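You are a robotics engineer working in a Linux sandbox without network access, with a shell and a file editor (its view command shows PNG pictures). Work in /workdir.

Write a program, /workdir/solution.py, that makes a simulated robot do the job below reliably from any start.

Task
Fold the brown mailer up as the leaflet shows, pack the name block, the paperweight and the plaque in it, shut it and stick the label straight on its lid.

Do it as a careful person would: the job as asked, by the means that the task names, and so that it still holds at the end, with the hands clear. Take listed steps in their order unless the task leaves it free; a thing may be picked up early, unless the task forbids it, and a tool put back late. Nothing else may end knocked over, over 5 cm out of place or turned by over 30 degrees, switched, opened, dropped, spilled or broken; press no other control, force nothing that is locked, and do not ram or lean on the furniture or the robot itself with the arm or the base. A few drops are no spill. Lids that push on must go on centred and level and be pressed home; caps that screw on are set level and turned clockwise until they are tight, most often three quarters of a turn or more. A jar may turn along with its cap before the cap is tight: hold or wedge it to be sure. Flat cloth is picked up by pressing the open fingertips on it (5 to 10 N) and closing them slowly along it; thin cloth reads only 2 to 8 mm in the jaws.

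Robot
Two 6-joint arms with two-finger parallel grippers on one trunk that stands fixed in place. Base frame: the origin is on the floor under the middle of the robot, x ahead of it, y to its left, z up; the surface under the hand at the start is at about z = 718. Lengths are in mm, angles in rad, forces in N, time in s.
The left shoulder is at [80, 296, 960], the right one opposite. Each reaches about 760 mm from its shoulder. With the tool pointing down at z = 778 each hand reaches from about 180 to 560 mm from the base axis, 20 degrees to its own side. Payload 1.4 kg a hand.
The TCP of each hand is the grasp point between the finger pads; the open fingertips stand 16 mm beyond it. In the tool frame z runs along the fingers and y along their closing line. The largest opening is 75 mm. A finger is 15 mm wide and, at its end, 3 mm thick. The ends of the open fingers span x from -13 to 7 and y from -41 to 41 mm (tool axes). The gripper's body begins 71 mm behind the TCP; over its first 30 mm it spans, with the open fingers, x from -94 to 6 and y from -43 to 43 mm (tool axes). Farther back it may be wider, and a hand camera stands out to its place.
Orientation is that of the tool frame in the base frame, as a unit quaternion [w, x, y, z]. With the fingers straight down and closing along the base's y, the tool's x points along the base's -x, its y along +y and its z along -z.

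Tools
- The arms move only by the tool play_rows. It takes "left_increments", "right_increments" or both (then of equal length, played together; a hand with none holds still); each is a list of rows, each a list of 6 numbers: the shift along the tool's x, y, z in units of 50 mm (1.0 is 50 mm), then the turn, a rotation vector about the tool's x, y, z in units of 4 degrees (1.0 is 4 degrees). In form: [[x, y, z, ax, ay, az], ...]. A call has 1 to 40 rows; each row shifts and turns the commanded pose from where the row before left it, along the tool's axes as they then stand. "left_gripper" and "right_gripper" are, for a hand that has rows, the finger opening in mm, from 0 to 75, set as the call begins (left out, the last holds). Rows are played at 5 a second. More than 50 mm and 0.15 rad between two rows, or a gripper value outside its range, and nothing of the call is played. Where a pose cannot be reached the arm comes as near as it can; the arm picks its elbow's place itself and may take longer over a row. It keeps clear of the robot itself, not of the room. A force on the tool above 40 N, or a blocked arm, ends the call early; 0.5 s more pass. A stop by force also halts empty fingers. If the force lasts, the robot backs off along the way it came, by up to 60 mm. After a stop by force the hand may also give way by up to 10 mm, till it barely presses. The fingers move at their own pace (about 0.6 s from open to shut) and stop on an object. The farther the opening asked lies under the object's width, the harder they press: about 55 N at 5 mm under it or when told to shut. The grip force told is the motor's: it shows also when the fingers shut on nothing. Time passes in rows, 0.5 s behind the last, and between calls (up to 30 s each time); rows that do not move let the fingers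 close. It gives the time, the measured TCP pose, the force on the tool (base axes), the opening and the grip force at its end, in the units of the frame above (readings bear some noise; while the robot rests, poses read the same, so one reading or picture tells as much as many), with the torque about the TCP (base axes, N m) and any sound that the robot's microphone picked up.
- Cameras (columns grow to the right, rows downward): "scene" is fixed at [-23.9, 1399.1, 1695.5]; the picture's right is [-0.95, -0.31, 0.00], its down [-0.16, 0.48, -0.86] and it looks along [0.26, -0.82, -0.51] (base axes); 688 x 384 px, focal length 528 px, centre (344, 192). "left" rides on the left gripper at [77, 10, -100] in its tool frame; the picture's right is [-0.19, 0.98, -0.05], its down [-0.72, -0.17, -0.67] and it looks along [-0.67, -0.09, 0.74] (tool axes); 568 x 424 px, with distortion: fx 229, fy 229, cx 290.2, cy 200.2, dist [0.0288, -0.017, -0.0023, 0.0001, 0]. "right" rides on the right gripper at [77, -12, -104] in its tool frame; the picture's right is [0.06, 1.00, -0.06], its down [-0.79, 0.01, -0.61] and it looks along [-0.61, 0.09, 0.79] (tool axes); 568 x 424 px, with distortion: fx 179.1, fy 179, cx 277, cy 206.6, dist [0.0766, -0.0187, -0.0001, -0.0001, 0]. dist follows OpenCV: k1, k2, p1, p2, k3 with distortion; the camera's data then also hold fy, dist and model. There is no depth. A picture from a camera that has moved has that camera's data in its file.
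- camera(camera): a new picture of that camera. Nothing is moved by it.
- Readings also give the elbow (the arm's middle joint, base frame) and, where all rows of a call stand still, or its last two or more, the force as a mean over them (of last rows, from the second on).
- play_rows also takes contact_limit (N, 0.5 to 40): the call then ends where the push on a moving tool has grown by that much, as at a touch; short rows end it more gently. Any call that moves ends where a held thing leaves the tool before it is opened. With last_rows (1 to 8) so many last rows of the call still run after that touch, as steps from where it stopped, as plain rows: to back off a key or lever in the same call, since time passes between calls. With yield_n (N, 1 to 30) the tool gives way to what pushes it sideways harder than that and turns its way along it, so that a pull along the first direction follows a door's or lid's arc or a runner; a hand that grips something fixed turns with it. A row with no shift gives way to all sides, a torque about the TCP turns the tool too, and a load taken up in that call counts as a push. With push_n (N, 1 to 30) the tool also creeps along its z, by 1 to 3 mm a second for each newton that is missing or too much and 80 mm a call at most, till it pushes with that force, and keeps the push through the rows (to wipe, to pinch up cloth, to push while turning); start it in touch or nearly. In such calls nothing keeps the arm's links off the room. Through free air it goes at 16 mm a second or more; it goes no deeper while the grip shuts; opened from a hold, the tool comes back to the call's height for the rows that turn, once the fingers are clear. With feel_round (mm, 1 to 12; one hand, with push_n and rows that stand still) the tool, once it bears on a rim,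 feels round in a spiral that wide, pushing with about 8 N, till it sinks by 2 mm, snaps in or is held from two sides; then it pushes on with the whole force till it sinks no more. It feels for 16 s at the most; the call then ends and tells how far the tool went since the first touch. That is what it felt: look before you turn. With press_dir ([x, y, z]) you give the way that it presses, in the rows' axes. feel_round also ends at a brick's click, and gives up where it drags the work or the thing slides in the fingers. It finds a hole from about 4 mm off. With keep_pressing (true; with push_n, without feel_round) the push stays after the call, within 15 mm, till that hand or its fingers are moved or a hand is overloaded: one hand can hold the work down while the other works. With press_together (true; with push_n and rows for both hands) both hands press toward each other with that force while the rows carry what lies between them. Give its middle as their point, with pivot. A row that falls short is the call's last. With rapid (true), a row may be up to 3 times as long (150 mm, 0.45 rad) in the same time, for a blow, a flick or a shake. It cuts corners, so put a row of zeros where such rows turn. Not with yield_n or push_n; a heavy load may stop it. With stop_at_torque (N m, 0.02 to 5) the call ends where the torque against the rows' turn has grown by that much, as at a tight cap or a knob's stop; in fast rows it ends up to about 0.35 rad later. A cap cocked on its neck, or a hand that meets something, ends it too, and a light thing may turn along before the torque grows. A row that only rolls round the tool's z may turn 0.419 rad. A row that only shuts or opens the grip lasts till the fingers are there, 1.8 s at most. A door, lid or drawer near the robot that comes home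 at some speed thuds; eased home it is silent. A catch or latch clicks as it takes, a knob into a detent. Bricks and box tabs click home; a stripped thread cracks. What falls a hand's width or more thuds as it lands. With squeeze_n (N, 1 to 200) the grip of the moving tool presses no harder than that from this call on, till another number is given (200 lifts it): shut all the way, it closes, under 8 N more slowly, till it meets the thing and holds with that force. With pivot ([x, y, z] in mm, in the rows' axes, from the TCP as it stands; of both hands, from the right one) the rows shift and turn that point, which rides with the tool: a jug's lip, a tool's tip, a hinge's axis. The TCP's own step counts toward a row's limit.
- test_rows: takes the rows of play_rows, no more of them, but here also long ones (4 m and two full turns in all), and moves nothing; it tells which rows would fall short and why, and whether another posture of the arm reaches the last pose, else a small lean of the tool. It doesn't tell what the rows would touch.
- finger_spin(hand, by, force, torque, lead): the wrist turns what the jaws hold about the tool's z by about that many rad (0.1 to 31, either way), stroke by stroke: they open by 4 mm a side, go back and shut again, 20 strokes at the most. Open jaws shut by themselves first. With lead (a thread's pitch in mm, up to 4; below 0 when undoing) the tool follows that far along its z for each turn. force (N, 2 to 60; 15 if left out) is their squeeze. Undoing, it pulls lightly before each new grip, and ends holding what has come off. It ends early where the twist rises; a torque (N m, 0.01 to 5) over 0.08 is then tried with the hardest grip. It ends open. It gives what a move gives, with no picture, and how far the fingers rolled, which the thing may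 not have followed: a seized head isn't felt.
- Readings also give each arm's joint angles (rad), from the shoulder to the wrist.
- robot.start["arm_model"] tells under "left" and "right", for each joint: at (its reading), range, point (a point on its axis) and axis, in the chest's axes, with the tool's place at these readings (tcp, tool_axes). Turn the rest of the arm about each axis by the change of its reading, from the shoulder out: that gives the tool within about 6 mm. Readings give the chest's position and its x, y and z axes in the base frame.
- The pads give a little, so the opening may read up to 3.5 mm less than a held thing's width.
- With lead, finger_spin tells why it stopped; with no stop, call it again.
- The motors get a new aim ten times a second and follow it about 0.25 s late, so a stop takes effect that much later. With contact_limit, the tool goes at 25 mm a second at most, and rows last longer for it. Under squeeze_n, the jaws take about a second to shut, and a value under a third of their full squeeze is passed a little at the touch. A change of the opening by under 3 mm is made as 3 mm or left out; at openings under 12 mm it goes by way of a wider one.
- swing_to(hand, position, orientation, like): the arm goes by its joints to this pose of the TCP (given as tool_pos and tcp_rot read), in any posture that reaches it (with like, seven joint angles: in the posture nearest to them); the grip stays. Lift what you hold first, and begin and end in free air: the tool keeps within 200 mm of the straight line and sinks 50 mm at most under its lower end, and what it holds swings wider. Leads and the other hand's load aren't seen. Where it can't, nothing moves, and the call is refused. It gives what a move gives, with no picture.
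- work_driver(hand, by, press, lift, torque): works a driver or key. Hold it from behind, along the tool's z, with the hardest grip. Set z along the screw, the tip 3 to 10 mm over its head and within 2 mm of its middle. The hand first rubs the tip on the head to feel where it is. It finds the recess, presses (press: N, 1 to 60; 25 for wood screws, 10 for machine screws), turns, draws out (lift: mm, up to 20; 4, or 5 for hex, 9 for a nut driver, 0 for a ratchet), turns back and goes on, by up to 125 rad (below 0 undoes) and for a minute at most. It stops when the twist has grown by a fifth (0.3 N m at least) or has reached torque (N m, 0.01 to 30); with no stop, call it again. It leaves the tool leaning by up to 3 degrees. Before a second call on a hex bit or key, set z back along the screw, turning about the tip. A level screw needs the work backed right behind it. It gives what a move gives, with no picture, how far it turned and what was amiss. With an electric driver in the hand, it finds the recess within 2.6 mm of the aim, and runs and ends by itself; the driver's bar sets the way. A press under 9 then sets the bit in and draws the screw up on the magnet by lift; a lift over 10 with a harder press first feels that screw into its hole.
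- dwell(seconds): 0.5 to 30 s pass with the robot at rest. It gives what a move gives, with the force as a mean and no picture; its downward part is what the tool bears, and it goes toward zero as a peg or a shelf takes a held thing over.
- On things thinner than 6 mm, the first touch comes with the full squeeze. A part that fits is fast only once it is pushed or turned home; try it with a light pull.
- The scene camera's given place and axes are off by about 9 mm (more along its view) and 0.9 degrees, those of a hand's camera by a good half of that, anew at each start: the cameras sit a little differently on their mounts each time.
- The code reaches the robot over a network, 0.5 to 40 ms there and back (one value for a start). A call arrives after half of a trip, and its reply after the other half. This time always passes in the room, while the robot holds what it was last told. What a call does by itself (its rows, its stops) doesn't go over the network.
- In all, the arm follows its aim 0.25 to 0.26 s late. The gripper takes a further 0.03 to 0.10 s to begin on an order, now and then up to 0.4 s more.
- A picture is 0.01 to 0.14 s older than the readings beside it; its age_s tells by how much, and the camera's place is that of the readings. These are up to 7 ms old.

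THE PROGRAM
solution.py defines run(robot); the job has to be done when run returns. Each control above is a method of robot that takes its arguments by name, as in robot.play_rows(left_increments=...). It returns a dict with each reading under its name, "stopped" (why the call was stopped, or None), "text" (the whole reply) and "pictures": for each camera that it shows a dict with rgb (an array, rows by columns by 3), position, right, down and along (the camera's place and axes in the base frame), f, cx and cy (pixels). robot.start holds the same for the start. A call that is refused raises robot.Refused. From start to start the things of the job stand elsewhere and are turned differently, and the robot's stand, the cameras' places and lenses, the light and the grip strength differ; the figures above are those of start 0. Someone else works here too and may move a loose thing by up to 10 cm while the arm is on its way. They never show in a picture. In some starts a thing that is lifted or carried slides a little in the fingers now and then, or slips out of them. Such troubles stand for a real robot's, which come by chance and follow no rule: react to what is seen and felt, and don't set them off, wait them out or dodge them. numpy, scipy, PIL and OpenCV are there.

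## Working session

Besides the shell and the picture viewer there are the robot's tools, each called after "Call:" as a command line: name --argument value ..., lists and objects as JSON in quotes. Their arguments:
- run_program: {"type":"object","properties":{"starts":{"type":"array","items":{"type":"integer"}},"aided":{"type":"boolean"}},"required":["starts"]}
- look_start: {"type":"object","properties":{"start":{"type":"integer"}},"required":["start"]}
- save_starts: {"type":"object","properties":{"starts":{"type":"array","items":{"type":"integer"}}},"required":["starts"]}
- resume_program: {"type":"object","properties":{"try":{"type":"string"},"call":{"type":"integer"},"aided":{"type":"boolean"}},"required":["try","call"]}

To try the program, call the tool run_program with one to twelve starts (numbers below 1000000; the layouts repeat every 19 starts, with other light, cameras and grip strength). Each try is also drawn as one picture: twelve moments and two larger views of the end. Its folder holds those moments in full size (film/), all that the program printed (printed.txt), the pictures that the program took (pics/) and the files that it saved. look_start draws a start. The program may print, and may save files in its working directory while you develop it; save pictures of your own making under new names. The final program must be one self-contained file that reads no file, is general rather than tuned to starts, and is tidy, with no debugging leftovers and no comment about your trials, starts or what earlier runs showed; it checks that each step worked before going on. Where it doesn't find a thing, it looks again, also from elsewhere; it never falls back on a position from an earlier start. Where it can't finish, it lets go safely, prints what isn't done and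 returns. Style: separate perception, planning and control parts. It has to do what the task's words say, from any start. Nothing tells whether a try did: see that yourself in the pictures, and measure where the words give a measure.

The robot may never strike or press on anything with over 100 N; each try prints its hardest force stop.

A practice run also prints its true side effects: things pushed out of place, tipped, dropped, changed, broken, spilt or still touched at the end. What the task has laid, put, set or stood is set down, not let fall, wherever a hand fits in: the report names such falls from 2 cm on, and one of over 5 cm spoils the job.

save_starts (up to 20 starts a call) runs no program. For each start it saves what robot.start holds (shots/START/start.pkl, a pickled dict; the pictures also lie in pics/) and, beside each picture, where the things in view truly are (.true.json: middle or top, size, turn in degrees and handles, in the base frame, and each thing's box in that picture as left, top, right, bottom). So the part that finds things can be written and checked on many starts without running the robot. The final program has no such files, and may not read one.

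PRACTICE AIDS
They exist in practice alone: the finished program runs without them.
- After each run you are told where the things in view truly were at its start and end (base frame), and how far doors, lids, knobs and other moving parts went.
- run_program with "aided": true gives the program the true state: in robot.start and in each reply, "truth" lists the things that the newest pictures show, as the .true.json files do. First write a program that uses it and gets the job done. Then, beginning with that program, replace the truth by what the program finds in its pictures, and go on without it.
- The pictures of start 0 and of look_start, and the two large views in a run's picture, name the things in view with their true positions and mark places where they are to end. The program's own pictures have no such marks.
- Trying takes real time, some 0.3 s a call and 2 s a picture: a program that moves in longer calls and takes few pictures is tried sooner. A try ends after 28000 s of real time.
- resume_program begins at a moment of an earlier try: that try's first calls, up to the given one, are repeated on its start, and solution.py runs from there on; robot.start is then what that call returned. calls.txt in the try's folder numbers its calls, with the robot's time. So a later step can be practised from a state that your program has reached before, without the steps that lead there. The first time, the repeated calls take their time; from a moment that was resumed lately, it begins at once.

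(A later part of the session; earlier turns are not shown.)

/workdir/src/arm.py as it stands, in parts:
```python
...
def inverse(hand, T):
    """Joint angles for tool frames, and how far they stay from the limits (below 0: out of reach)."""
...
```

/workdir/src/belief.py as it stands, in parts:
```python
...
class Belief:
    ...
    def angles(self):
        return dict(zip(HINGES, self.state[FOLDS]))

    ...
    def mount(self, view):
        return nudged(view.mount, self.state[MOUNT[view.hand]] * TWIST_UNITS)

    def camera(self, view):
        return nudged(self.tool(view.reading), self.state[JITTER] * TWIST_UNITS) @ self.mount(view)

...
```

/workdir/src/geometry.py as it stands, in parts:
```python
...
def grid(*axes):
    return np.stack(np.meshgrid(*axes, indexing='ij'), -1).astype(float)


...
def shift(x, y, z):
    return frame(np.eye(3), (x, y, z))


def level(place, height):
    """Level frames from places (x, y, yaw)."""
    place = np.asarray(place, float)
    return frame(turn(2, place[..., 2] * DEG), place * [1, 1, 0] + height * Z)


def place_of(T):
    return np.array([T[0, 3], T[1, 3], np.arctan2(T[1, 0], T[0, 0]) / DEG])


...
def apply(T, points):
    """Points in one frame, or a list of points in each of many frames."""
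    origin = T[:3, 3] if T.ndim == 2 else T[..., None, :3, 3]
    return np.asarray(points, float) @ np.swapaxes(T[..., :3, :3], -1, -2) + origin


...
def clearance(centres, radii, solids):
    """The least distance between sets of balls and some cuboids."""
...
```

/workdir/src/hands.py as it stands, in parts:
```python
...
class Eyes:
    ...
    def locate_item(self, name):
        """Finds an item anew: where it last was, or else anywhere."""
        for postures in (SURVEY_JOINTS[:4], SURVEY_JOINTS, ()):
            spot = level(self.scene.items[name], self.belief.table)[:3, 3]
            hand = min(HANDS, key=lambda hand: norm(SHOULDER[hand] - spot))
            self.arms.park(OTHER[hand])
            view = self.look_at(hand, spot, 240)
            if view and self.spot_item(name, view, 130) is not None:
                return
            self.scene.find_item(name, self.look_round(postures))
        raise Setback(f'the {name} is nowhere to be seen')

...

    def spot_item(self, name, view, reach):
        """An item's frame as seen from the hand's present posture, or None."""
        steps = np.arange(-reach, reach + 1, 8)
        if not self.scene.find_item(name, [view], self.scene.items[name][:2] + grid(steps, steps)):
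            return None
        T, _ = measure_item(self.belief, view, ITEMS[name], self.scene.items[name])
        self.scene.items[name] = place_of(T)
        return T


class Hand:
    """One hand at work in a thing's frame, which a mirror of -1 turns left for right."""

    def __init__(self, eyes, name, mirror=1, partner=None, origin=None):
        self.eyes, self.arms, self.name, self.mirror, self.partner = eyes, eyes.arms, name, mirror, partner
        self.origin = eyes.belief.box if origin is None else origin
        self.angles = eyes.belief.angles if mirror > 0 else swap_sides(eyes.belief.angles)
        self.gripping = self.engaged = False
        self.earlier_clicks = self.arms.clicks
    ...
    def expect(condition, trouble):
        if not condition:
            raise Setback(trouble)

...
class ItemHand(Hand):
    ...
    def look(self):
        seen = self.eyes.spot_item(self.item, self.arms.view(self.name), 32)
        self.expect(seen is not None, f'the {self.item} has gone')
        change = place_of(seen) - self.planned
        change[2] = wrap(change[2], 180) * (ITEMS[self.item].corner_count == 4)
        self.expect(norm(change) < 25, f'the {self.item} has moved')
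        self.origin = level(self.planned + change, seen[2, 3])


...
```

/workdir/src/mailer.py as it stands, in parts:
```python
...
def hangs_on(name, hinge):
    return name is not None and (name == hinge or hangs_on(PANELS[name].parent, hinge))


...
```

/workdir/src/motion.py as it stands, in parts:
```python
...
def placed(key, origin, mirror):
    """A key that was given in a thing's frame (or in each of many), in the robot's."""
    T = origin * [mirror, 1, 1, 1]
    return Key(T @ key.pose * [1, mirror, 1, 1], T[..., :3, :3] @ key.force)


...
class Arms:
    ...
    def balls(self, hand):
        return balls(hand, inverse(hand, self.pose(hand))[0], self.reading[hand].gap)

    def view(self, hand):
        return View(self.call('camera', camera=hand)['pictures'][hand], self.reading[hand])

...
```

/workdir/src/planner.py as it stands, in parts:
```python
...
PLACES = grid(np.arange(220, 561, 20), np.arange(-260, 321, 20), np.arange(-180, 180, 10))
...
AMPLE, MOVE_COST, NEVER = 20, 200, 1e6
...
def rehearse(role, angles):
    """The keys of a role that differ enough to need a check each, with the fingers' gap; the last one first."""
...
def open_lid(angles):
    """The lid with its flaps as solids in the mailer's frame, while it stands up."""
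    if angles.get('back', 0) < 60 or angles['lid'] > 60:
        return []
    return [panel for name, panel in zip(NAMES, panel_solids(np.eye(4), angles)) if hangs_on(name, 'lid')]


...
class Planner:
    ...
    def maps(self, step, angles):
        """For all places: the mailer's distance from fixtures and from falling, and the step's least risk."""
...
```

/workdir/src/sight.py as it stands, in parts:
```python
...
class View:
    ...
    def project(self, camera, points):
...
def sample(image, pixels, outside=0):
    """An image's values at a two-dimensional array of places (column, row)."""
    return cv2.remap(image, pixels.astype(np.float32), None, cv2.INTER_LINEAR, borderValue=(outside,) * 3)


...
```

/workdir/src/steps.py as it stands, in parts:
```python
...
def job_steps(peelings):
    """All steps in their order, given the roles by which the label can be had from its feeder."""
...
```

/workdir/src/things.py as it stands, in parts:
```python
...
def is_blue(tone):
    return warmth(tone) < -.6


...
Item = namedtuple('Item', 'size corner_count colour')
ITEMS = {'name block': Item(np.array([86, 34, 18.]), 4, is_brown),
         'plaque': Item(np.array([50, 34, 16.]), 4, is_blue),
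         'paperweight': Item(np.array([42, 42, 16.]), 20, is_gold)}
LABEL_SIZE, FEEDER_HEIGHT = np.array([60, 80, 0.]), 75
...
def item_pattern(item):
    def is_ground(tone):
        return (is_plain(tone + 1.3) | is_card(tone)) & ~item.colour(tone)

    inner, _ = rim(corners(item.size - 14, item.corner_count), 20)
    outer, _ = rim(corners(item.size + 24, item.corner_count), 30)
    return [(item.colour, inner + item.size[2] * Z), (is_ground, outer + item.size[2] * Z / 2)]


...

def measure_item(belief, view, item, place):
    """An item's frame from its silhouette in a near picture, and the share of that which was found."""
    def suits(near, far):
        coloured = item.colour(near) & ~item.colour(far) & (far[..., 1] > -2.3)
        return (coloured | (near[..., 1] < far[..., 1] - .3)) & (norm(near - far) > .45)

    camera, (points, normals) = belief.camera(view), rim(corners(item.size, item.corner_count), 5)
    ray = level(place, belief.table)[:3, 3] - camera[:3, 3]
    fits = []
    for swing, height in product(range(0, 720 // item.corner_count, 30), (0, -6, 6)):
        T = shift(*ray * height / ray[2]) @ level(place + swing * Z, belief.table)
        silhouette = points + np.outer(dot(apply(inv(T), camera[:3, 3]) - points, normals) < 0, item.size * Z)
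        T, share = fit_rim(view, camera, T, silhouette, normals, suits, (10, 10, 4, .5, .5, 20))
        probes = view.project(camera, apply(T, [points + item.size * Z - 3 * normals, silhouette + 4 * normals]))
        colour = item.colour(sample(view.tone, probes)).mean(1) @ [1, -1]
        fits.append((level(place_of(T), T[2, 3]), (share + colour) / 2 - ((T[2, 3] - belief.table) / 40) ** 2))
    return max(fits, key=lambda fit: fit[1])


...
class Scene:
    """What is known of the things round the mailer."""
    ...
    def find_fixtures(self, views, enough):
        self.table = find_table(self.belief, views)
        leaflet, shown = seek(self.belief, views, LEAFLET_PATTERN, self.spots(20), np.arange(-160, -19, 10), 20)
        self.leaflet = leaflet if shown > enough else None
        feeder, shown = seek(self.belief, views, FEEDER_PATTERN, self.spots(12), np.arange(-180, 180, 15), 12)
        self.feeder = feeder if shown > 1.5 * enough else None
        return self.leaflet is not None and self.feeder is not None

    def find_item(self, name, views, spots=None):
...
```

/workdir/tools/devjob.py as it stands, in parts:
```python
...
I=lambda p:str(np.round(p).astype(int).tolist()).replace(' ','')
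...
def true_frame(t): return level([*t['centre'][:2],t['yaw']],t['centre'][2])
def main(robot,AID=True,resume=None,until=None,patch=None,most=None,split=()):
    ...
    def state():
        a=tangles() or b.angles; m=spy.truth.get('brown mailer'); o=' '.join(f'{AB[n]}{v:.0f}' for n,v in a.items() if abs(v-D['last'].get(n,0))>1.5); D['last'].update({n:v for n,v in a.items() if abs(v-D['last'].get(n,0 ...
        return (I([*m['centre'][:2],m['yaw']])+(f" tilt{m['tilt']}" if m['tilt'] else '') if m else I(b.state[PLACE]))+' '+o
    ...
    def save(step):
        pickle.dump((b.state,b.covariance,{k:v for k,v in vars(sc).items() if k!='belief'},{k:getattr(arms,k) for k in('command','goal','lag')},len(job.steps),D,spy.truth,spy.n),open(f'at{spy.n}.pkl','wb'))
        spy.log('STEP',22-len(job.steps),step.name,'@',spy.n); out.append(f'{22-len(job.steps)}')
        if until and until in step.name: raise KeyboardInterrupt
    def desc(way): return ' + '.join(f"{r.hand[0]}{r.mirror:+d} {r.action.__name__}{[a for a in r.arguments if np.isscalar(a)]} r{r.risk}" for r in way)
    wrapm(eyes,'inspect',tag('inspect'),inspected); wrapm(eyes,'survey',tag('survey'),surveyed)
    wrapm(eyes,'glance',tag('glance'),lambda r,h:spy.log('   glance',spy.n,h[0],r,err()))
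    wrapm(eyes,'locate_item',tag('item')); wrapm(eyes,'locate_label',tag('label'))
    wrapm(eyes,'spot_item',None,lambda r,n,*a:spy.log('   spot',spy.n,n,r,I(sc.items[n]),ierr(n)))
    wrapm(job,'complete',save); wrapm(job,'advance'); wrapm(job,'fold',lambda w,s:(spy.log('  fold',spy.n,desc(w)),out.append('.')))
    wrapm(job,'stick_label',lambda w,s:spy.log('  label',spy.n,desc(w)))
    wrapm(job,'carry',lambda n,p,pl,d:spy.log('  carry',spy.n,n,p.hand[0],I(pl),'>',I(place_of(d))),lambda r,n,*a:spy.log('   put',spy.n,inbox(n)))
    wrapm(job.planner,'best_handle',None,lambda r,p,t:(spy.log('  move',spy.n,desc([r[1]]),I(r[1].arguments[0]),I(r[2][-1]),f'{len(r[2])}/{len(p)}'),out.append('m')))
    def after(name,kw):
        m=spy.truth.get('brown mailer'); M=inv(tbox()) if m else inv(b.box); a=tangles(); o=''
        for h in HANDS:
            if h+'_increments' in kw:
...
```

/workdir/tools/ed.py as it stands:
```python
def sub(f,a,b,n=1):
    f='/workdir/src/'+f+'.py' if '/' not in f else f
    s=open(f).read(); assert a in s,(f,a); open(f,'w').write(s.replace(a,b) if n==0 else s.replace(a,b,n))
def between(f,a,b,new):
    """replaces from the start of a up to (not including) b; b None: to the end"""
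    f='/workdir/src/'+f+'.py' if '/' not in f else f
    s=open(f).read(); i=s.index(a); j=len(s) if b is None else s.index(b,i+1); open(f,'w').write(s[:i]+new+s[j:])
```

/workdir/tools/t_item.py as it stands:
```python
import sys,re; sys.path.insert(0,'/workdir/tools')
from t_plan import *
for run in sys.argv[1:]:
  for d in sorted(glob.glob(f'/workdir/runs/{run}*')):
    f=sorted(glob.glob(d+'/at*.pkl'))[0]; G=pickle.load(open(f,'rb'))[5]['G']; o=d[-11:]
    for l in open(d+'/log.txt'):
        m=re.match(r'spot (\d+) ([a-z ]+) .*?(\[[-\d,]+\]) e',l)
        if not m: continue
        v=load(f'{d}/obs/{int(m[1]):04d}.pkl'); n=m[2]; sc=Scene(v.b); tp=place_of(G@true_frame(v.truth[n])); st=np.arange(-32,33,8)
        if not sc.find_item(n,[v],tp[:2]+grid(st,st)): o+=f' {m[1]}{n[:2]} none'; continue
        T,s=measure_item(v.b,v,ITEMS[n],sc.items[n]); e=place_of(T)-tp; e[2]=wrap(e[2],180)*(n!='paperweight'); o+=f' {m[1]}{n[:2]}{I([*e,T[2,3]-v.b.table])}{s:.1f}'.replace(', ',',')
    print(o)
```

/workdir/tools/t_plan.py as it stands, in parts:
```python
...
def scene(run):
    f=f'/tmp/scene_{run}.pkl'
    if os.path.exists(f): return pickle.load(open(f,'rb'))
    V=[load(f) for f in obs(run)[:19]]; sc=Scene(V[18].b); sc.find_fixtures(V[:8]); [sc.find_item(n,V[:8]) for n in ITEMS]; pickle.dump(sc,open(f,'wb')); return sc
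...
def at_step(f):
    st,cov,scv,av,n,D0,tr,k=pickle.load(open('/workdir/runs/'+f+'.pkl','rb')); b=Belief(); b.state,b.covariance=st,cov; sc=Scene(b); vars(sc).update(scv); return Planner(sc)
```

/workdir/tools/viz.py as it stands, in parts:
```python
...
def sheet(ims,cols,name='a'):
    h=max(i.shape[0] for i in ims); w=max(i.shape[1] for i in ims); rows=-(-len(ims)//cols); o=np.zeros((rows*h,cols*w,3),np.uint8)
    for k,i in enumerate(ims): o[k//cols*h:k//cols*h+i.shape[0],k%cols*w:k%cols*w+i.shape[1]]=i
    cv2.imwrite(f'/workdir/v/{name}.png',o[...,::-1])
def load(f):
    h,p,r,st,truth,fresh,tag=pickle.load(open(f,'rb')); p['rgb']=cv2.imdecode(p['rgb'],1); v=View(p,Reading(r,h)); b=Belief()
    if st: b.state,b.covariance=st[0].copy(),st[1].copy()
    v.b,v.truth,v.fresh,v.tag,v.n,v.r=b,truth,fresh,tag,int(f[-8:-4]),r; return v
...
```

```bash
cd /workdir && export OMP_NUM_THREADS=1 && time python tools/t_item.py 099 087 085; cat tools/pics.py; cat tools/t_plan.py; cat src/mailer.py
```

```text
099_start43 544na[1,0,1,-1]1.0 547na[1,-1,0,-1]0.8 549na[0,2,-1,1]0.9 579pa[1,-1,0,-3]0.9 581pa[1,0,0,-2]0.9 583pa[1,0,0,-2]0.9 613pl[2,0,0,-3]1.0 615pl[-16,9,89,8]0.5 617pl[-14,16,-3,4]0.7 638pl[1,0,-2,-2]1.0 640pl[0,-2,0,-2]1.0 642pl[4,-4,0,-3]0.9 653pl[-1,0,-2,-1]0.7 656pl[-10,12,-89,2]0.6 658pl[-40,23,-88,12]0.5 669pl[1,2,0,2]1.0 671pl[-10,5,2,-2]0.5
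087_start38 47pa[-6,5,0,11]0.6 49pa[0,2,0,-3]1.0 60pa[-2,-1,0,-1]1.0 62pa[-1,2,0,-3]1.0 64pa[0,2,0,-3]1.0
087_start41 167na[1,1,0,-1]1.0 170na[1,1,0,1]1.0 172na[1,0,0,0]1.0
087_start43 220pa[1,-2,0,-3]0.9 222pa[-3,0,0,5]0.8 224pa[1,0,0,-2]0.8
087_start45
087_start46
087_start48 177pa[1,3,0,-4]1.0 179pa[-1,-5,0,0]0.9 181pa[0,-5,0,-1]0.9
085_start38 47pa[1,6,0,1]0.5 49pa[1,2,0,-4]0.9 51pa[1,2,0,-3]0.9
085_start39 47pa[1,-3,0,-1]0.9 49pa[2,0,0,-3]1.0 51pa[2,0,0,-3]1.0
085_start41
085_start42 97pa[1,0,0,-2]0.9 99pa[2,1,0,-3]1.0
085_start43 178pa[0,-1,0,-2]0.9 180pa[0,2,0,0]0.9 182pa[-1,3,0,0]0.9 288na[-1,2,1,3]1.0 291na[2,-1,0,0]0.9 293na[1,-3,0,-2]0.9
085_start45
085_start46 169pl[4,1,0,-7]0.9 172pl[3,2,0,-4]0.9 174pl[4,1,0,-6]0.9
085_start48 47pl[0,-3,0,-3]0.9 50pl[2,-2,0,0]1.0 52pl[1,0,0,-3]1.0 71na[-5,1,-1,7]0.8 74na[-3,2,-1,2]0.9 76na none 87na[-5,2,-1,6]0.9 90na[-3,2,0,2]0.6 92na[-4,2,-1,0]0.7
import sys; sys.path.insert(0,'/workdir/tools')
from viz import *
run=sys.argv[1]; k=float(sys.argv[2]); ns=sys.argv[3:]
sheet([draw((v:=load(f'/workdir/runs/{run}/obs/{int(n):04d}.pkl')).b,v,k,n) for n in ns],min(len(ns),int(2.4/k)))
import sys,os; sys.path.insert(0,'/workdir/tools')
from viz import *
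from planner import *
def scene(run):
    f=f'/tmp/scene_{run}.pkl'
    if os.path.exists(f): return pickle.load(open(f,'rb'))
    V=[load(f) for f in obs(run)[:19]]; sc=Scene(V[18].b); sc.find_fixtures(V[:8]); [sc.find_item(n,V[:8]) for n in ITEMS]; pickle.dump(sc,open(f,'wb')); return sc
PX=lambda p:np.c_[(700-p[:,1])/3.5,(900-p[:,0])/3.5].astype(np.int32)
def poly(im,S,c):
    for T,h in S: cv2.polylines(im,[cv2.convexHull(PX(apply(T,grid(*[(-1,1)]*3).reshape(-1,3)*h)))],True,c)
def base(sc):
    im=np.full((240,400,3),255,np.uint8); cv2.polylines(im,[PX(sc.table)],True,(0,0,0)); poly(im,sc.fixtures()+sc.item_solids(),(90,90,90)); return im
I=lambda p:np.round(p).astype(int).tolist()
if __name__=='__main__':
  ims=[]
  for run in ((SURVEYS+['082_start46'])[int(sys.argv[1])::2] if len(sys.argv[1])==1 else [r for r in SURVEYS if r[-2:] in sys.argv[1:]]):
    sc=scene(run); b=sc.belief; P=Planner(sc); pe=P.peelings(); S=job_steps(pe); im=base(sc); t=time.time(); o=run[4:]+f' peel{len(pe)}'; cols=iter([(255,0,0),(0,160,0),(0,0,255),(200,0,200)]*5)
    def dots(c):
        for p in PX(apply(b.box,folded(panel_frames(np.eye(4),b.angles),EDGE_PANEL,EDGE_POINT)[EDGE_BEYOND<0])): im[p[1]:p[1]+1,p[0]:p[0]+1]=c
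    def park(n,later,paths):
        global o
        pk=P.best_parking(n,later,paths or [b.state[PLACE][None]])
        if pk is None:
            o+=f' ({n[:3]} blocked)'
            for m in sorted(sc.items,key=lambda m:norm((sc.items[m]-sc.items[n])[:2]))[1:]:
                k=P.best_parking(m,opts(packing_step(m).ways),paths or [b.state[PLACE][None]])
                if k: sc.items[m]=k[2]
                pk=P.best_parking(n,later,paths or [b.state[PLACE][None]])
                if pk: break
            else: raise Setback('unreachable')
        sc.items[n]=pk[2]; o+=f' {n[:2]}'; poly(im,sc.item_solids(),(0,200,200))
    opts=lambda ways:[r for r, in ways]
    dots((200,150,0))
    try:
      for i,s in enumerate(S):
        for k in range(5):
            w=P.best_way(s.ways,Counter())
            if w: break
            paths=P.itinerary(S[i:]); nn,h,part=P.best_handle(paths[0],Counter()); h=handles(b.angles)[nn]
            for n in P.items_in_the_way([h.role],part): park(n,opts(packing_step(n).ways),paths)
            o+=f' |{i}:{I(part[-1])}'; b.state[PLACE]=part[-1]; dots(next(cols))
        if s.subject in ITEMS:
            e=P.way_eases(s.ways,b.angles,b.box[None])[:,0]; op=opts([w for w,x in zip(s.ways,e) if x>0])
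            if not P.best_pick(s.subject,op): o+=' re'; park(s.subject,op,[]); assert P.best_pick(s.subject,op)
            del sc.items[s.subject]
        else:
            for n in P.items_in_the_way(w,b.state[PLACE][None]): o+=f' s{i}'; park(n,opts(packing_step(n).ways),P.itinerary(S[i:]))
        if s.subject=='label': o+=f' L{w[1].arguments}'
        for n,a in s.result.items(): b.state[FOLDS[HINGES.index(n)]]=a
    except Setback as e: o+=' !!'+str(e)
    print(o.replace(', ',','),round(time.time()-t),flush=True); ims.append(im)
  pickle.dump(ims,open(f'/tmp/ims{sys.argv[1]}.pkl','wb'))
def why(P,role,ang,place,h=None,solids=None):
    o=level(place,P.belief.box[2,3] if h is None else h); out=[]
    for key,gap in rehearse(role,ang):
        T,f=placed(key,o,role.mirror); q,m=inverse(role.hand,T); c,r=balls(role.hand,q,gap); d=clearance(c[:,None],r[:,None],solids or P.scene.fixtures())
        j=np.minimum(q-LIMITS[0],LIMITS[1]-q)
        if m<.1 or d.min()<12: out.append(f'{I(apply(key.pose,fingertip()))} m{m:.2f} j{j.argmin() if j.min()<=m else "S"} c{d.min():.0f} b{d.argmin()}')
    return out
def at_step(f):
    st,cov,scv,av,n,D0,tr,k=pickle.load(open('/workdir/runs/'+f+'.pkl','rb')); b=Belief(); b.state,b.covariance=st,cov; sc=Scene(b); vars(sc).update(scv); return Planner(sc)
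from arm import *

# ======================================================================================================
# Model of the mailer: origin in the middle of its floor, x to its right, y toward its lid
# ======================================================================================================

HALF_CARD = 1.5
Panel = namedtuple('Panel', 'parent hinge outward outline')


def cut_panels():
    def mirrored(outline):
        return [(-x, y) for x, y in outline[::-1]]

    middle = {
        'floor': (None, 0, [(88, -53.5), (88, 53.5)]),
        'front': ('floor', -53.5, [(4, -97), (8, -99.5), (10.5, -103.5), (11, -107.5), (85, -107.5),
                                   (85, -53.5)]),
        'back': ('floor', 53.5, [(85, 53.5), (85, 108.5), (77, 108.5)]),
        'lid': ('back', 108.5, [(77, 108.5), (77, 204), (77, 212), (72.5, 212)]),
        'tuck': ('lid', 212, [(72.5, 212), (71.7, 240), (69, 249.7), (62.2, 257), (52, 260.5)])}
    ear = [(85, 56.5), (130, 56.5), (133.5, 59.5), (133.5, 90.6), (109, 104), (85, 106)]
    sides = {
        'front ear': ('front', 85, [(x, -y) for x, y in ear[::-1]]),
        'back ear': ('back', 85, ear),
        'wing': ('lid', 77, [(77, 110), (84, 112), (96, 119.3), (108, 130.7), (122.3, 154.5), (122.3, 189),
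                             (77, 205)]),
        'outer': ('floor', 88, [(88, -54.5), (143, -54.5), (143, -50.5), (143, 50.5), (143, 54.5),
                                (88, 54.5)]),
        'top': ('outer', 143, [(143, -50.5), (150, -50.5), (150, 50.5), (143, 50.5)]),
        'inner': ('top', 150, [(150, -50.5), (202, -47.5), (202, -36), (204.5, -34), (204.5, -20), (202, -18),
                               (202, 18), (204.5, 20), (204.5, 34), (202, 36), (202, 47.5), (150, 50.5)])}
    panels = {name: Panel(parent, y * Y, np.sign(y) * Y, np.array(half + mirrored(half)))
              for name, (parent, y, half) in middle.items()}
    for (side, sign), (name, (parent, x, outline)) in product((('right ', 1), ('left ', -1)), sides.items()):
        panels[side + name] = Panel(side + parent if parent in sides else parent, sign * x * X, sign * X,
                                    np.array(outline if sign > 0 else mirrored(outline), float))
    return panels


PANELS = cut_panels()
NAMES = list(PANELS)
HINGES = NAMES[1:]
SLOTS = [np.array([(78.5, 16), (78.5, 38), (83.5, 38), (83.5, 16)])[::i * j] * (i, j)
         for i, j in product((1, -1), repeat=2)]


def draw_blank():
    sheet = np.zeros((800, 880), np.uint8)
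    for number, panel in enumerate(PANELS.values()):
        cv2.fillPoly(sheet, [np.round((panel.outline + [220, 120]) * 2).astype(np.int32)], number + 1)
    return sheet.astype(int) - 1


BLANK = draw_blank()


def panel_at(points):
    """The number of the panel at points of the flat blank, or -1."""
    cell = np.clip(np.round((points[..., :2] + [220, 120]) * 2), 0, [879, 799]).astype(int)
    return BLANK[cell[..., 1], cell[..., 0]]


def hangs_on(name, hinge):
    return name is not None and (name == hinge or hangs_on(PANELS[name].parent, hinge))


def panel_frame(name, angles):
    """Takes a panel's points from the flat blank to where the folds put them."""
    panel = PANELS[name]
    if panel.parent is None:
        return np.eye(4)
    fold = about(panel.hinge, (panel.outward[1], -panel.outward[0], 0), angles.get(name, 0))
    return panel_frame(panel.parent, angles) @ fold


def panel_frames(box, angles):
    return box @ np.array([panel_frame(name, angles) for name in NAMES])


def folded(frames, numbers, points):
    return np.einsum('nij,nj->ni', frames[numbers, :3, :3], points) + frames[numbers, :3, 3]


def panel_solids(box, angles):
    return [solid(T, np.r_[panel.outline.min(0), -HALF_CARD], np.r_[panel.outline.max(0), HALF_CARD])
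            for T, panel in zip(panel_frames(box, angles), PANELS.values())]


def sample_edges(step=5):
    """Points along the panels' borders: panel, place, outward normal, and the panel beyond (or -1)."""
    samples = []
    for number, panel in enumerate(PANELS.values()):
        for outline in [panel.outline] + ([] if panel.parent else SLOTS):
            corners = np.c_[outline, np.zeros(len(outline))]
            for a, b in zip(corners, np.roll(corners, -1, 0)):
                count = max(1, int(norm(b - a) / step - 1)) if norm(b - a) >= 7 else 0
                samples += [(number, (a + b) / 2 + unit(b - a) * step * (i - (count - 1) / 2),
                             np.cross(unit(b - a), Z)) for i in range(count)]
    numbers, points, normals = map(np.array, zip(*samples))
    return numbers, points, normals, panel_at(points + normals)


def sample_faces(step=12):
    points = grid(np.arange(-198, 200, step), np.arange(-102, 260, step), [0]).reshape(-1, 3)
    points = points[panel_at(points) >= 0]
    return panel_at(points), points


EDGE_PANEL, EDGE_POINT, EDGE_NORMAL, EDGE_BEYOND = sample_edges()
FACE_PANEL, FACE_POINT = sample_faces()
MOVED_BY = np.array([[hangs_on(name, hinge) for hinge in HINGES] for name in NAMES])


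def swap_sides(angles):
    """The folds of the mailer's mirror image."""
    def twin(name):
        side, _, part = name.partition(' ')
        return f'{OTHER[side]} {part}' if part else name

    return {twin(name): angle for name, angle in angles.items()}
real	0m32.184s
user	0m31.627s
sys	0m0.158s
```

```bash
cd /workdir && export OMP_NUM_THREADS=1 && cat > tools/crops.py <<'E'
import sys; sys.path.insert(0,'/workdir/tools')
from t_plan import *
ims=[]
for a in sys.argv[1:]:
    run,n,name=a.split(':'); name={'n':'name block','l':'plaque','p':'paperweight'}[name]; d='/workdir/runs/'+run
    G=pickle.load(open(sorted(glob.glob(d+'/at*.pkl'))[0],'rb'))[5]['G']; v=load(f'{d}/obs/{int(n):04d}.pkl'); T=G@true_frame(v.truth[name])
    c=v.project(v.b.camera(v),T[:3,3]).astype(int); im=np.pad(v.rgb.astype(np.uint8),((100,100),(100,100),(0,0)))[c[1]+30:c[1]+170,c[0]+20:c[0]+180]
    im=np.ascontiguousarray(cv2.resize(im,None,fx=1.8,fy=1.8,interpolation=cv2.INTER_CUBIC)[::-1,::-1]); cv2.putText(im,n,(3,16),0,.55,(255,0,0),2); ims.append(im)
sheet(ims,4)
E
python tools/crops.py 099_start43:{615,617,656,658,671}:l 085_start48:{76,90}:n 087_start38:47:p
```

```text
(no output)
```

View /workdir/v/a.png

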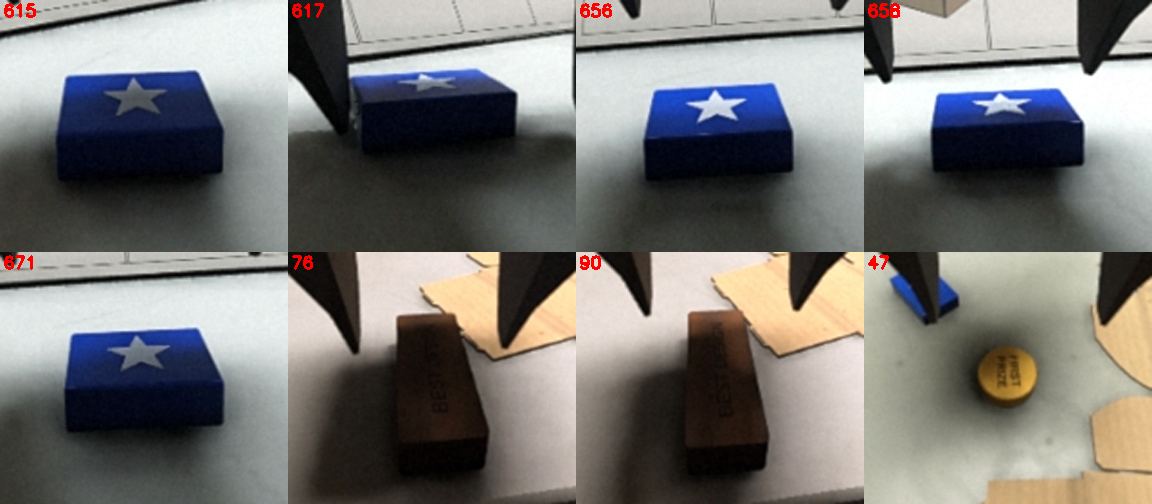

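```bash
cd /workdir && export OMP_NUM_THREADS=1 && cat > /tmp/a.py <<'E'
import sys; sys.path.insert(0,'/workdir/tools')
from t_plan import *
np.set_printoptions(precision=2)
for run,n in (('085_start48',76),('085_start48',90),('087_start41',172),('099_start43',549),('085_start43',293)):
    d='/workdir/runs/'+run; G=pickle.load(open(sorted(glob.glob(d+'/at*.pkl'))[0],'rb'))[5]['G']; v=load(f'{d}/obs/{n:04d}.pkl'); T=G@true_frame(v.truth['name block'])
    P=np.array([[(-35,0,9),(0,10,9),(35,0,9),(0,30,-9),(0,-30,-9),(60,0,-9),(-60,0,-9)]],float)
    px=v.project(v.b.camera(v),apply(T,P[0]))[None]; t=sample(cv2.GaussianBlur(v.tone,(0,0),2),px)[0]
    f=v.project(v.b.mount(v),np.array([[[0,v.reading.gap/2+6,-20]]])); t=np.r_[t,sample(cv2.GaussianBlur(v.tone,(0,0),2),f)[0]]
    print(n,*[f'({a[0]:.1f} {a[0]-a[1]:.2f} {a[1]-a[2]:.2f})' for a in t])
E
python /tmp/a.py
```

```text
76 (-2.5 0.22 0.30) (-3.0 0.09 0.18) (-1.9 0.14 0.22) (-2.7 -0.09 0.13) (-1.2 -0.13 0.04) (-2.1 0.15 0.23) (-2.5 -0.07 0.18) (-3.3 -0.08 0.18)
90 (-2.6 0.20 0.35) (-2.9 0.12 0.29) (-1.5 0.20 0.23) (-2.6 -0.09 0.13) (-1.1 -0.11 0.02) (-1.3 0.17 0.21) (-2.6 -0.07 0.20) (-3.2 -0.07 0.14)
172 (-0.7 0.30 0.17) (-1.1 0.31 0.14) (-1.9 0.36 0.21) (-0.6 -0.00 -0.01) (-0.5 0.01 -0.01) (-1.7 0.02 0.00) (0.0 -0.02 -0.03) (-1.9 0.02 0.01)
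549 (-2.1 0.62 0.25) (-2.7 0.40 0.16) (-2.7 0.34 0.12) (-2.5 0.06 0.15) (-1.1 -0.01 0.01) (-2.7 0.32 0.09) (-0.6 0.01 -0.02) (-3.2 -0.00 0.05)
293 (-2.2 0.52 0.21) (-2.5 0.42 0.19) (-2.6 0.32 0.12) (-2.2 0.06 0.15) (-1.1 -0.01 0.01) (-2.7 0.36 0.10) (-0.6 -0.00 -0.00) (-3.0 0.02 0.04)
```

```bash
cd /workdir && export OMP_NUM_THREADS=1 && cat > /tmp/e.py <<'E'
import sys; sys.path.insert(0,'/workdir/tools')
from ed import *
sub('things',"return [(item.colour, inner + item.size[2] * Z), (is_ground, outer + item.size[2] * Z / 2)]",
"return [(item.colour, inner + item.size[2] * np.array([[Z], [Z / 3]])), (is_ground, outer + item.size[2] * Z / 2)]")
sub('things','''def measure_item(belief, view, item, place):
    """An item's frame from its silhouette in a near picture, and the share of that which was found."""''',
'''def measure_item(belief, view, item, places):
    """An item's frame from its silhouette in a near picture, and the share of that which was found."""''')
between('things',"    ray = level(place, belief.table)","        silhouette =",'''    fits = []
    for T, height in product(level(places, belief.table), (0, -6, 6)):
        ray = T[:3, 3] - camera[:3, 3]
        T = shift(*ray * height / ray[2]) @ T
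''')
between('hands',"        steps = np.arange(-reach","class Hand:",'''        item, steps, places = ITEMS[name], np.arange(-reach, reach + 1, 8), [self.scene.items[name]]
        if self.scene.find_item(name, [view], places[0][:2] + grid(steps, steps)):
            places += [self.scene.items[name] + swing * Z for swing in range(0, 720 // item.corner_count, 30)]
        T, share = measure_item(self.belief, view, item, places)
        self.scene.items[name] = place_of(T) if share > .45 else places[0]
        return T if share > .45 else None


''')
sub('hands','''        self.expect(seen is not None, f'the {self.item} has gone')
''','''        if seen is None:
            return
''')
sub('/workdir/tools/devjob.py',"spy.n,n,r,I(sc.items[n])","spy.n,n,r is not None,I(sc.items[n])")
sub('/workdir/tools/t_item.py',"""        if not sc.find_item(n,[v],tp[:2]+grid(st,st)): o+=f' {m[1]}{n[:2]} none'; continue
        T,s=measure_item(v.b,v,ITEMS[n],sc.items[n]);""","""        pl=[tp+[4,-4,5]]
        if sc.find_item(n,[v],tp[:2]+grid(st,st)): pl=[sc.items[n]+k*Z for k in range(0,720//ITEMS[n].corner_count,30)]
        else: o+=' none'
        T,s=measure_item(v.b,v,ITEMS[n],pl);""")
E
python /tmp/e.py; python tools/t_item.py 099 087 085; cat tools/t_fix.py; cat src/arm.py
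```

```text
099_start43 544na[1,0,1,-1]1.0 547na[1,-1,0,-1]0.8 549na[0,2,-1,1]0.9 579pa[1,-1,0,-3]0.9 581pa[1,0,0,-2]0.9 583pa[1,0,0,-2]0.9 613pl[5,-1,0,-6]1.0 615pl[-7,18,-88,7]0.6 617pl[7,-37,-25,-12]0.6 638pl[1,0,-2,-2]1.0 640pl[-2,-1,0,0]1.0 642pl[0,-2,0,-2]0.9 653pl[4,0,0,-4]1.0 656pl[1,0,0,-2]1.0 658pl[4,-1,0,-3]1.0 669pl[1,2,0,2]1.0 671pl[4,-1,0,-2]1.0
087_start38 47pa[-6,5,0,11]0.6 49pa[0,2,0,-3]1.0 60pa[-2,-1,0,-1]1.0 62pa[-1,2,0,-3]1.0 64pa[-1,2,0,-3]1.0
087_start41 167na[1,1,0,-1]1.0 170na[1,1,0,1]1.0 172na[1,0,0,0]1.0
087_start43 220pa[1,-2,0,-3]0.9 222pa[-3,0,0,5]0.8 224pa[1,0,0,-2]0.8
087_start45
087_start46
087_start48 177pa[1,3,0,-4]1.0 179pa[-1,-5,0,0]0.9 181pa[0,-4,0,-1]0.9
085_start38 47pa[1,6,0,1]0.5 49pa[2,2,0,-4]0.9 51pa[1,2,0,-3]0.9
085_start39 47pa[1,-3,0,-1]0.9 49pa[2,0,0,-3]1.0 51pa[2,0,0,-3]1.0
085_start41
085_start42 97pa[1,0,0,-2]0.9 99pa[2,1,0,-3]1.0
085_start43 178pa[0,-1,0,-2]0.9 180pa[0,2,0,0]0.9 182pa[-1,3,0,0]0.9 288na[-1,2,1,3]1.0 291na[2,-1,0,0]0.9 293na[1,-3,0,-2]0.9
085_start45
085_start46 169pl[4,1,0,-7]0.9 172pl[3,2,0,-4]0.9 174pl[4,1,0,-6]0.9
085_start48 47pl[0,-3,0,-3]0.9 50pl[2,0,0,-4]1.0 52pl[1,0,0,-3]1.0 71na[-5,1,-1,7]0.8 74na[-4,2,-1,2]0.8 none 76na[-5,4,-1,4]0.5 87na[-5,2,-1,6]0.9 90na[-3,1,-1,1]0.7 92na[-4,1,-1,0]0.7
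import sys; sys.path.insert(0,'/workdir/tools')
from t_plan import *
import things
seen=set(); RUNS=[]
for d in sorted(glob.glob('/workdir/runs/*_start*'))[::-1]:
    r=d.split('/')[-1]; o=obs(r)
    if int(r[:3])>=80 and len(o)>=19 and o[0].endswith(('0004.pkl','0005.pkl')) and r[4:] not in seen: seen.add(r[4:]); RUNS.append(r)
def survey(run):
    V=[load(f) for f in obs(run)[:8]]; v=load(obs(run)[18]); return V,v.b,{**layout(int(run[9:])%19),**v.truth}
if __name__=='__main__':
  for run in sorted(RUNS,key=lambda r:int(r[9:])):
    V,b,tr=survey(run); sc=Scene(b); sc.table=find_table(b,V); sp=sc.spots(20); o=run
    for pat,sp,yaws,step,n in((LEAFLET_PATTERN,sp,np.arange(-160,-19,10),20,'leaflet'),(FEEDER_PATTERN,sc.spots(12),np.arange(-180,180,15),12,'label')):
        p,s=seek(b,V,pat,sp,yaws,step); L=tr.get(n); p3,s3=seek(b,V,pat,sp[norm(sp-p[:2])>200],yaws,step)
        o+=f" {I(p)} {I(p-place_of(gauge(b,tr)@true_frame(L))) if L else ''} {s:.2f}/{s3:.2f} |"
    print(o,flush=True)
from geometry import *

# ======================================================================================================
# Model of the robot
# ======================================================================================================

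HANDS = ('left', 'right')
SIDE = {'left': 1, 'right': -1}
OTHER = {'left': 'right', 'right': 'left'}
SHOULDER = {hand: np.array([60, 300 * SIDE[hand], 960.]) for hand in HANDS}
LIMITS = np.array([[-2.5, -1.535, .28, -1.535, -1.535, -2.059], [2.5, 2.059, 3.05, 1.535, 1.535, 2.059]])
UPPER_ARM, FOREARM, CRANK, WRIST = 264, np.hypot(60, 245), np.arctan2(60, 245), 74
WRIST_TO_TCP = np.array([44, 0, 166.3])
JOINT_LEVER = np.array([450, 450, 350, 250, 200, 130.])
JOINT_STIFFNESS = np.array([290, 280, 225, 13.2, 13.2, 13.2]) * 1e3
JOINT_LAG = np.array([.002, .002, .002, .009, .009, .009])
FINGER_BALLS = np.array([(1, 1.5, 10, 6), (-6, 2, -4, 11), (-4, 5, -24, 11), (-26, 5, -26, 12),
                         (-8, 10, -50, 15), (-40, 10, -52, 17), (-74, 10, -58, 18)])
HAND_BALLS = np.array([(x, y, -88, 31) for x in (-21, -67) for y in (-20, 20)]
                      + [(-44, 0, -125, 36), (-44, 0, -166, 36), (35, 0, -111, 16), (82, 0, -110, 24)])
TRUNK = [solid(np.eye(4), (-200, -436, 785), (164, 436, 866)),
         solid(np.eye(4), (0, -370, 860), (125, -235, 1000)),
         solid(np.eye(4), (0, 235, 860), (125, 370, 1000))]


def fingertip(offset=0):
    """A point of the fingers' ends, this far along their closing line."""
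    return np.array([1, offset, 16.])


def leaning(toward, by, camera):
    """A tool that points down with its camera toward one azimuth, then leans its wrist toward another."""
    return rot(by * DEG * heading(toward + 90)) @ axes(-Z, heading(camera))


def tool_at(point, R, offset=0):
    return frame(R, point - R @ fingertip(offset))


def forward(hand, q):
    """Tool frames, joint places and joint axes for joint angles."""
    base = turn(2, q[..., 0])
    places = [SHOULDER[hand] + reach * base[..., 0] for reach in (0, 20)]
    for length, pitch in ((UPPER_ARM, q[..., 1]), (FOREARM, q[..., 1] + q[..., 2] - CRANK),
                          (WRIST, q[..., 1:4].sum(-1))):
        link = base @ turn(1, pitch)
        places.append(places[-1] + length * link[..., 2])
    R = link @ turn(0, q[..., 4]) @ turn(2, q[..., 5])
    return (frame(R, places[-1] + R @ WRIST_TO_TCP), np.stack(places + places[-1:], -2),
            np.stack([base[..., 2]] + 3 * [base[..., 1]] + [link[..., 0], R[..., 2]], -2))


def inverse(hand, T):
    """Joint angles for tool frames, and how far they stay from the limits (below 0: out of reach)."""
    wrist = T[..., :3, 3] - T[..., :3, :3] @ WRIST_TO_TCP - SHOULDER[hand]
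    azimuth = np.arctan2(wrist[..., 1], wrist[..., 0])
    R = turn(2, -azimuth) @ T[..., :3, :3]
    pitch = np.arctan2(R[..., 0, 2], R[..., 2, 2]) % (2 * np.pi)
    out, up = norm(wrist[..., :2]) - 20 - WRIST * np.sin(pitch), wrist[..., 2] - WRIST * np.cos(pitch)
    stretch = (out ** 2 + up ** 2 - UPPER_ARM ** 2 - FOREARM ** 2) / (2 * UPPER_ARM * FOREARM)
    bend = np.arccos(np.clip(stretch, -1, 1))
    rise = np.arctan2(out, up) - np.arctan2(FOREARM * np.sin(bend), UPPER_ARM + FOREARM * np.cos(bend))
    q = np.stack([azimuth, rise, bend + CRANK, pitch - rise - bend - CRANK,
                  -np.arcsin(np.clip(R[..., 1, 2], -1, 1)), np.arctan2(R[..., 1, 0], R[..., 1, 1])], -1)
    return q, np.minimum(np.minimum(q - LIMITS[0], LIMITS[1] - q).min(-1), 2 * (.99 - stretch))


def loaded(hand, q, force):
    """The joint angles to ask for, so that the soft arm rests at q and its fingertips exert the force."""
    T, places, joint_axes = forward(hand, q)
    tip = T[..., :3, :3] @ fingertip() + T[..., :3, 3]
    return q + dot(np.cross(joint_axes, tip[..., None, :] - places), force[..., None, :]) / JOINT_STIFFNESS


def balls(hand, q, gap):
    """Centres and radii of balls that cover the fingers, the hand and the forearm."""
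    T, places, joint_axes = forward(hand, q)
    finger = FINGER_BALLS + [0, gap / 2, 0, 0]
    tool = np.vstack([finger, finger * [1, -1, 1, 1], HAND_BALLS])
    elbow, knuckle, wrist = (places[..., i, :] for i in (2, 3, 4))
    arm = [wrist - 66 * joint_axes[..., 4, :], (wrist + knuckle) / 2 - 34 * joint_axes[..., 4, :]]
    arm += [knuckle + share * (elbow - knuckle) for share in (0, .25, .5, .75, 1)]
    return (np.concatenate([apply(T, tool[:, :3]), np.stack(arm, -2)], -2),
            np.r_[tool[:, 3], 37, 28, 48, 36, 36, 45, 55])


class Reading:
    """What the motors of one arm tell."""

    def __init__(self, reply, hand):
        w, *xyz = reply[hand + '_tcp_rot']
        self.hand = hand
        self.pose = frame(Rotation.from_quat([*xyz, w]).as_matrix(), reply[hand + '_tool_pos'])
        self.joints = inverse(hand, self.pose)[0]
        self.gap = reply[hand + '_finger_gap']
        self.force = np.array(reply[hand + '_ft_force'])
```

```bash
cd /workdir && export OMP_NUM_THREADS=1 && cat > /tmp/a.py <<'E'
import sys; sys.path.insert(0,'/workdir/tools')
from t_plan import *
ims=[]
for n in (615,617):
    d='/workdir/runs/099_start43'; G=pickle.load(open(sorted(glob.glob(d+'/at*.pkl'))[0],'rb'))[5]['G']; v=load(f'{d}/obs/{n:04d}.pkl'); T=G@true_frame(v.truth['plaque']); tp=place_of(T); it=ITEMS['plaque']
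    sc=Scene(v.b); st=np.arange(-32,33,8); print(sc.find_item('plaque',[v],tp[:2]+grid(st,st)),sc.items['plaque']-tp); F,s=measure_item(v.b,v,it,[tp]); print(place_of(F)-tp,F[2,3]-v.b.table,s)
    im=v.rgb.astype(np.uint8).copy(); im[is_blue(v.tone)]=(0,200,255)
    for x,y in v.project(v.b.camera(v),apply(T,grid(*[(-.5,.5)]*3).reshape(-1,3)*it.size)).astype(int): im[y-1:y+2,x-1:x+2]=(255,0,0)
    ims.append(im[::-1,::-1])
sheet(ims,2)
E
python /tmp/a.py
```

```text
True [ -8.   13.3 197.1]
[-0.9  3.3  0.7] 3.0413131255145345 0.9525523423786914
True [ -2.7 -29.3 272.1]
[-5.5  5.8 -5. ] 8.679261935042177 0.6612523409976632
```

View /workdir/v/a.png

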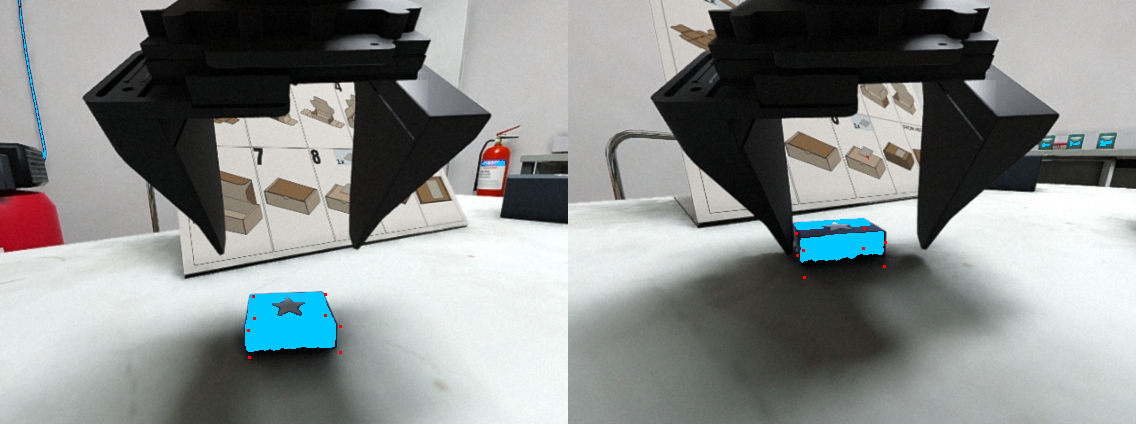

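```bash
cd /workdir && export OMP_NUM_THREADS=1 && cat > /tmp/e.py <<'E'
import sys; sys.path.insert(0,'/workdir/tools')
from ed import *
sub('hands',"def spot_item(self, name, view, reach):","def spot_item(self, name, view, reach, enough):")
sub('hands',"share > .45","share > enough",0)
sub('hands',"self.spot_item(name, view, 130)","self.spot_item(name, view, 130, .45)")
sub('hands',"self.arms.view(self.name), 32)","self.arms.view(self.name), 32, .68)")
sub('arm',"2 * (.99 - stretch)",".94 - stretch")
sub('/workdir/tools/t_plan.py',"sc.find_fixtures(V[:8]);","sc.find_fixtures(V[:8],0);")
E
python /tmp/e.py; ls runs/087_start38/at* runs/085_start42/at*; cat > /tmp/a.py <<'E'
import sys; sys.path.insert(0,'/workdir/tools')
from t_plan import *
import job as J
for d in ('087_start38','085_start42','087_start43'):
    f=[x for x in sorted(glob.glob(f'/workdir/runs/{d}/at*.pkl')) if pickle.load(open(x,'rb'))[4]==17][0]
    P=at_step(f[14:-4]); b=P.belief; S=job_steps({})[-17:]; print(d,S[0].name,{k:round(v) for k,v in b.angles.items() if abs(v)>2},I(b.state[PLACE]),'feeder',I(P.scene.feeder),'leaf',I(P.scene.leaflet))
    for lid in (b.angles['lid'],-25,-10,0,10):
        P.known_maps={}; room,risk=P.maps(S[0],{**b.angles,'lid':lid}); ok=PLACES[risk<NEVER]; print(round(lid),len(ok),I(ok.min(0)) if len(ok) else '',I(ok.max(0)) if len(ok) else '')
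E
python /tmp/a.py
```

```text
runs/085_start42/at133.pkl
runs/085_start42/at44.pkl
runs/085_start42/at83.pkl
runs/087_start38/at136.pkl
runs/087_start38/at171.pkl
runs/087_start38/at221.pkl
runs/087_start38/at259.pkl
runs/087_start38/at44.pkl
087_start38 fold the right back ear {'front': 83, 'back': 77, 'lid': -18, 'right front ear': 89, 'right back ear': -11, 'left front ear': -19, 'left back ear': -11} [383, 0, -90] feeder [560, -174, -111] leaf [800, 97, -93]
-18 1088 [300, -260, -140] [560, 320, -50]
-25 1086 [300, -260, -140] [560, 320, -50]
-10 1092 [300, -260, -140] [560, 320, -50]
0 1095 [300, -260, -140] [560, 320, -50]
10 1048 [300, -260, -140] [560, 320, -50]
085_start42 fold the right back ear {'front': 23, 'back': 84, 'lid': 20} [399, 102, -15] feeder [516, -122, -102] leaf [800, 123, -77]
20 0  
-25 0  
-10 0  
0 0  
10 0  
087_start43 fold the right back ear {'front': 83, 'back': 76, 'lid': -14, 'right front ear': 87, 'right back ear': -12, 'left front ear': -15, 'left back ear': -12} [463, 9, -120] feeder [504, -354, -84] leaf [807, 3, -113]
-14 990 [280, -260, -140] [560, 320, -50]
-25 990 [280, -260, -140] [560, 320, -50]
-10 991 [280, -260, -140] [560, 320, -50]
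0 991 [280, -260, -140] [560, 320, -50]
10 990 [280, -260, -140] [560, 320, -50]
```

```bash
cd /workdir && export OMP_NUM_THREADS=1 && cat > /tmp/a.py <<'E'
import sys; sys.path.insert(0,'/workdir/tools')
from t_plan import *
P=at_step('087_start38/at259'); b=P.belief; S=job_steps({})[-17:]
for back,lid in ((77,-18),(85,-3),(85,-20),(90,-15),(84,20)):
  ang={**b.angles,'back':back,'lid':lid}; names=[n for n in NAMES if hangs_on(n,'lid')]; o=f'{back} {lid}:'
  for role in dict.fromkeys(r for w in S[0].ways for r in w):
    best=(99,)
    for key,gap in rehearse(role,ang):
        T,f=placed(key,b.box,role.mirror); q,m=inverse(role.hand,T); c,r=balls(role.hand,q,gap); c=apply(inv(b.box),c)
        for n,s in zip(names,open_lid(ang)):
            d=clearance(c[:,None],r[:,None],[s]); best=min(best,(round(d.min()),int(d.argmin()),n[-4:]))
    o+=f' {role.action.__name__[0]}{best}'
  print(o)
E
python /tmp/a.py
```

```text
77 -18: f(7, 5, 'wing') p(24, 5, 'lid') p(29, 3, 'lid') p(15, 4, 'lid') p(20, 5, 'lid') p(18, 6, 'lid') f(-6, 6, 'wing')
85 -3: f(0, 5, 'wing') p(7, 6, 'lid') p(6, 6, 'lid') p(-12, 22, 'tuck') p(-1, 22, 'tuck') p(-6, 6, 'lid') f(-8, 17, 'wing')
85 -20: f(1, 5, 'wing') p(16, 5, 'lid') p(19, 6, 'lid') p(8, 4, 'lid') p(11, 6, 'lid') p(7, 6, 'lid') f(-7, 6, 'wing')
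90 -15: f(-3, 5, 'wing') p(8, 6, 'lid') p(7, 6, 'lid') p(1, 22, 'tuck') p(0, 6, 'lid') p(-5, 6, 'lid') f(-8, 17, 'wing')
84 20: f(0, 5, 'wing') p(-29, 22, 'tuck') p(-19, 6, 'lid') p(-19, 17, 'tuck') p(-24, 17, 'lid') p(-25, 17, 'lid') f(-9, 17, 'wing')
```

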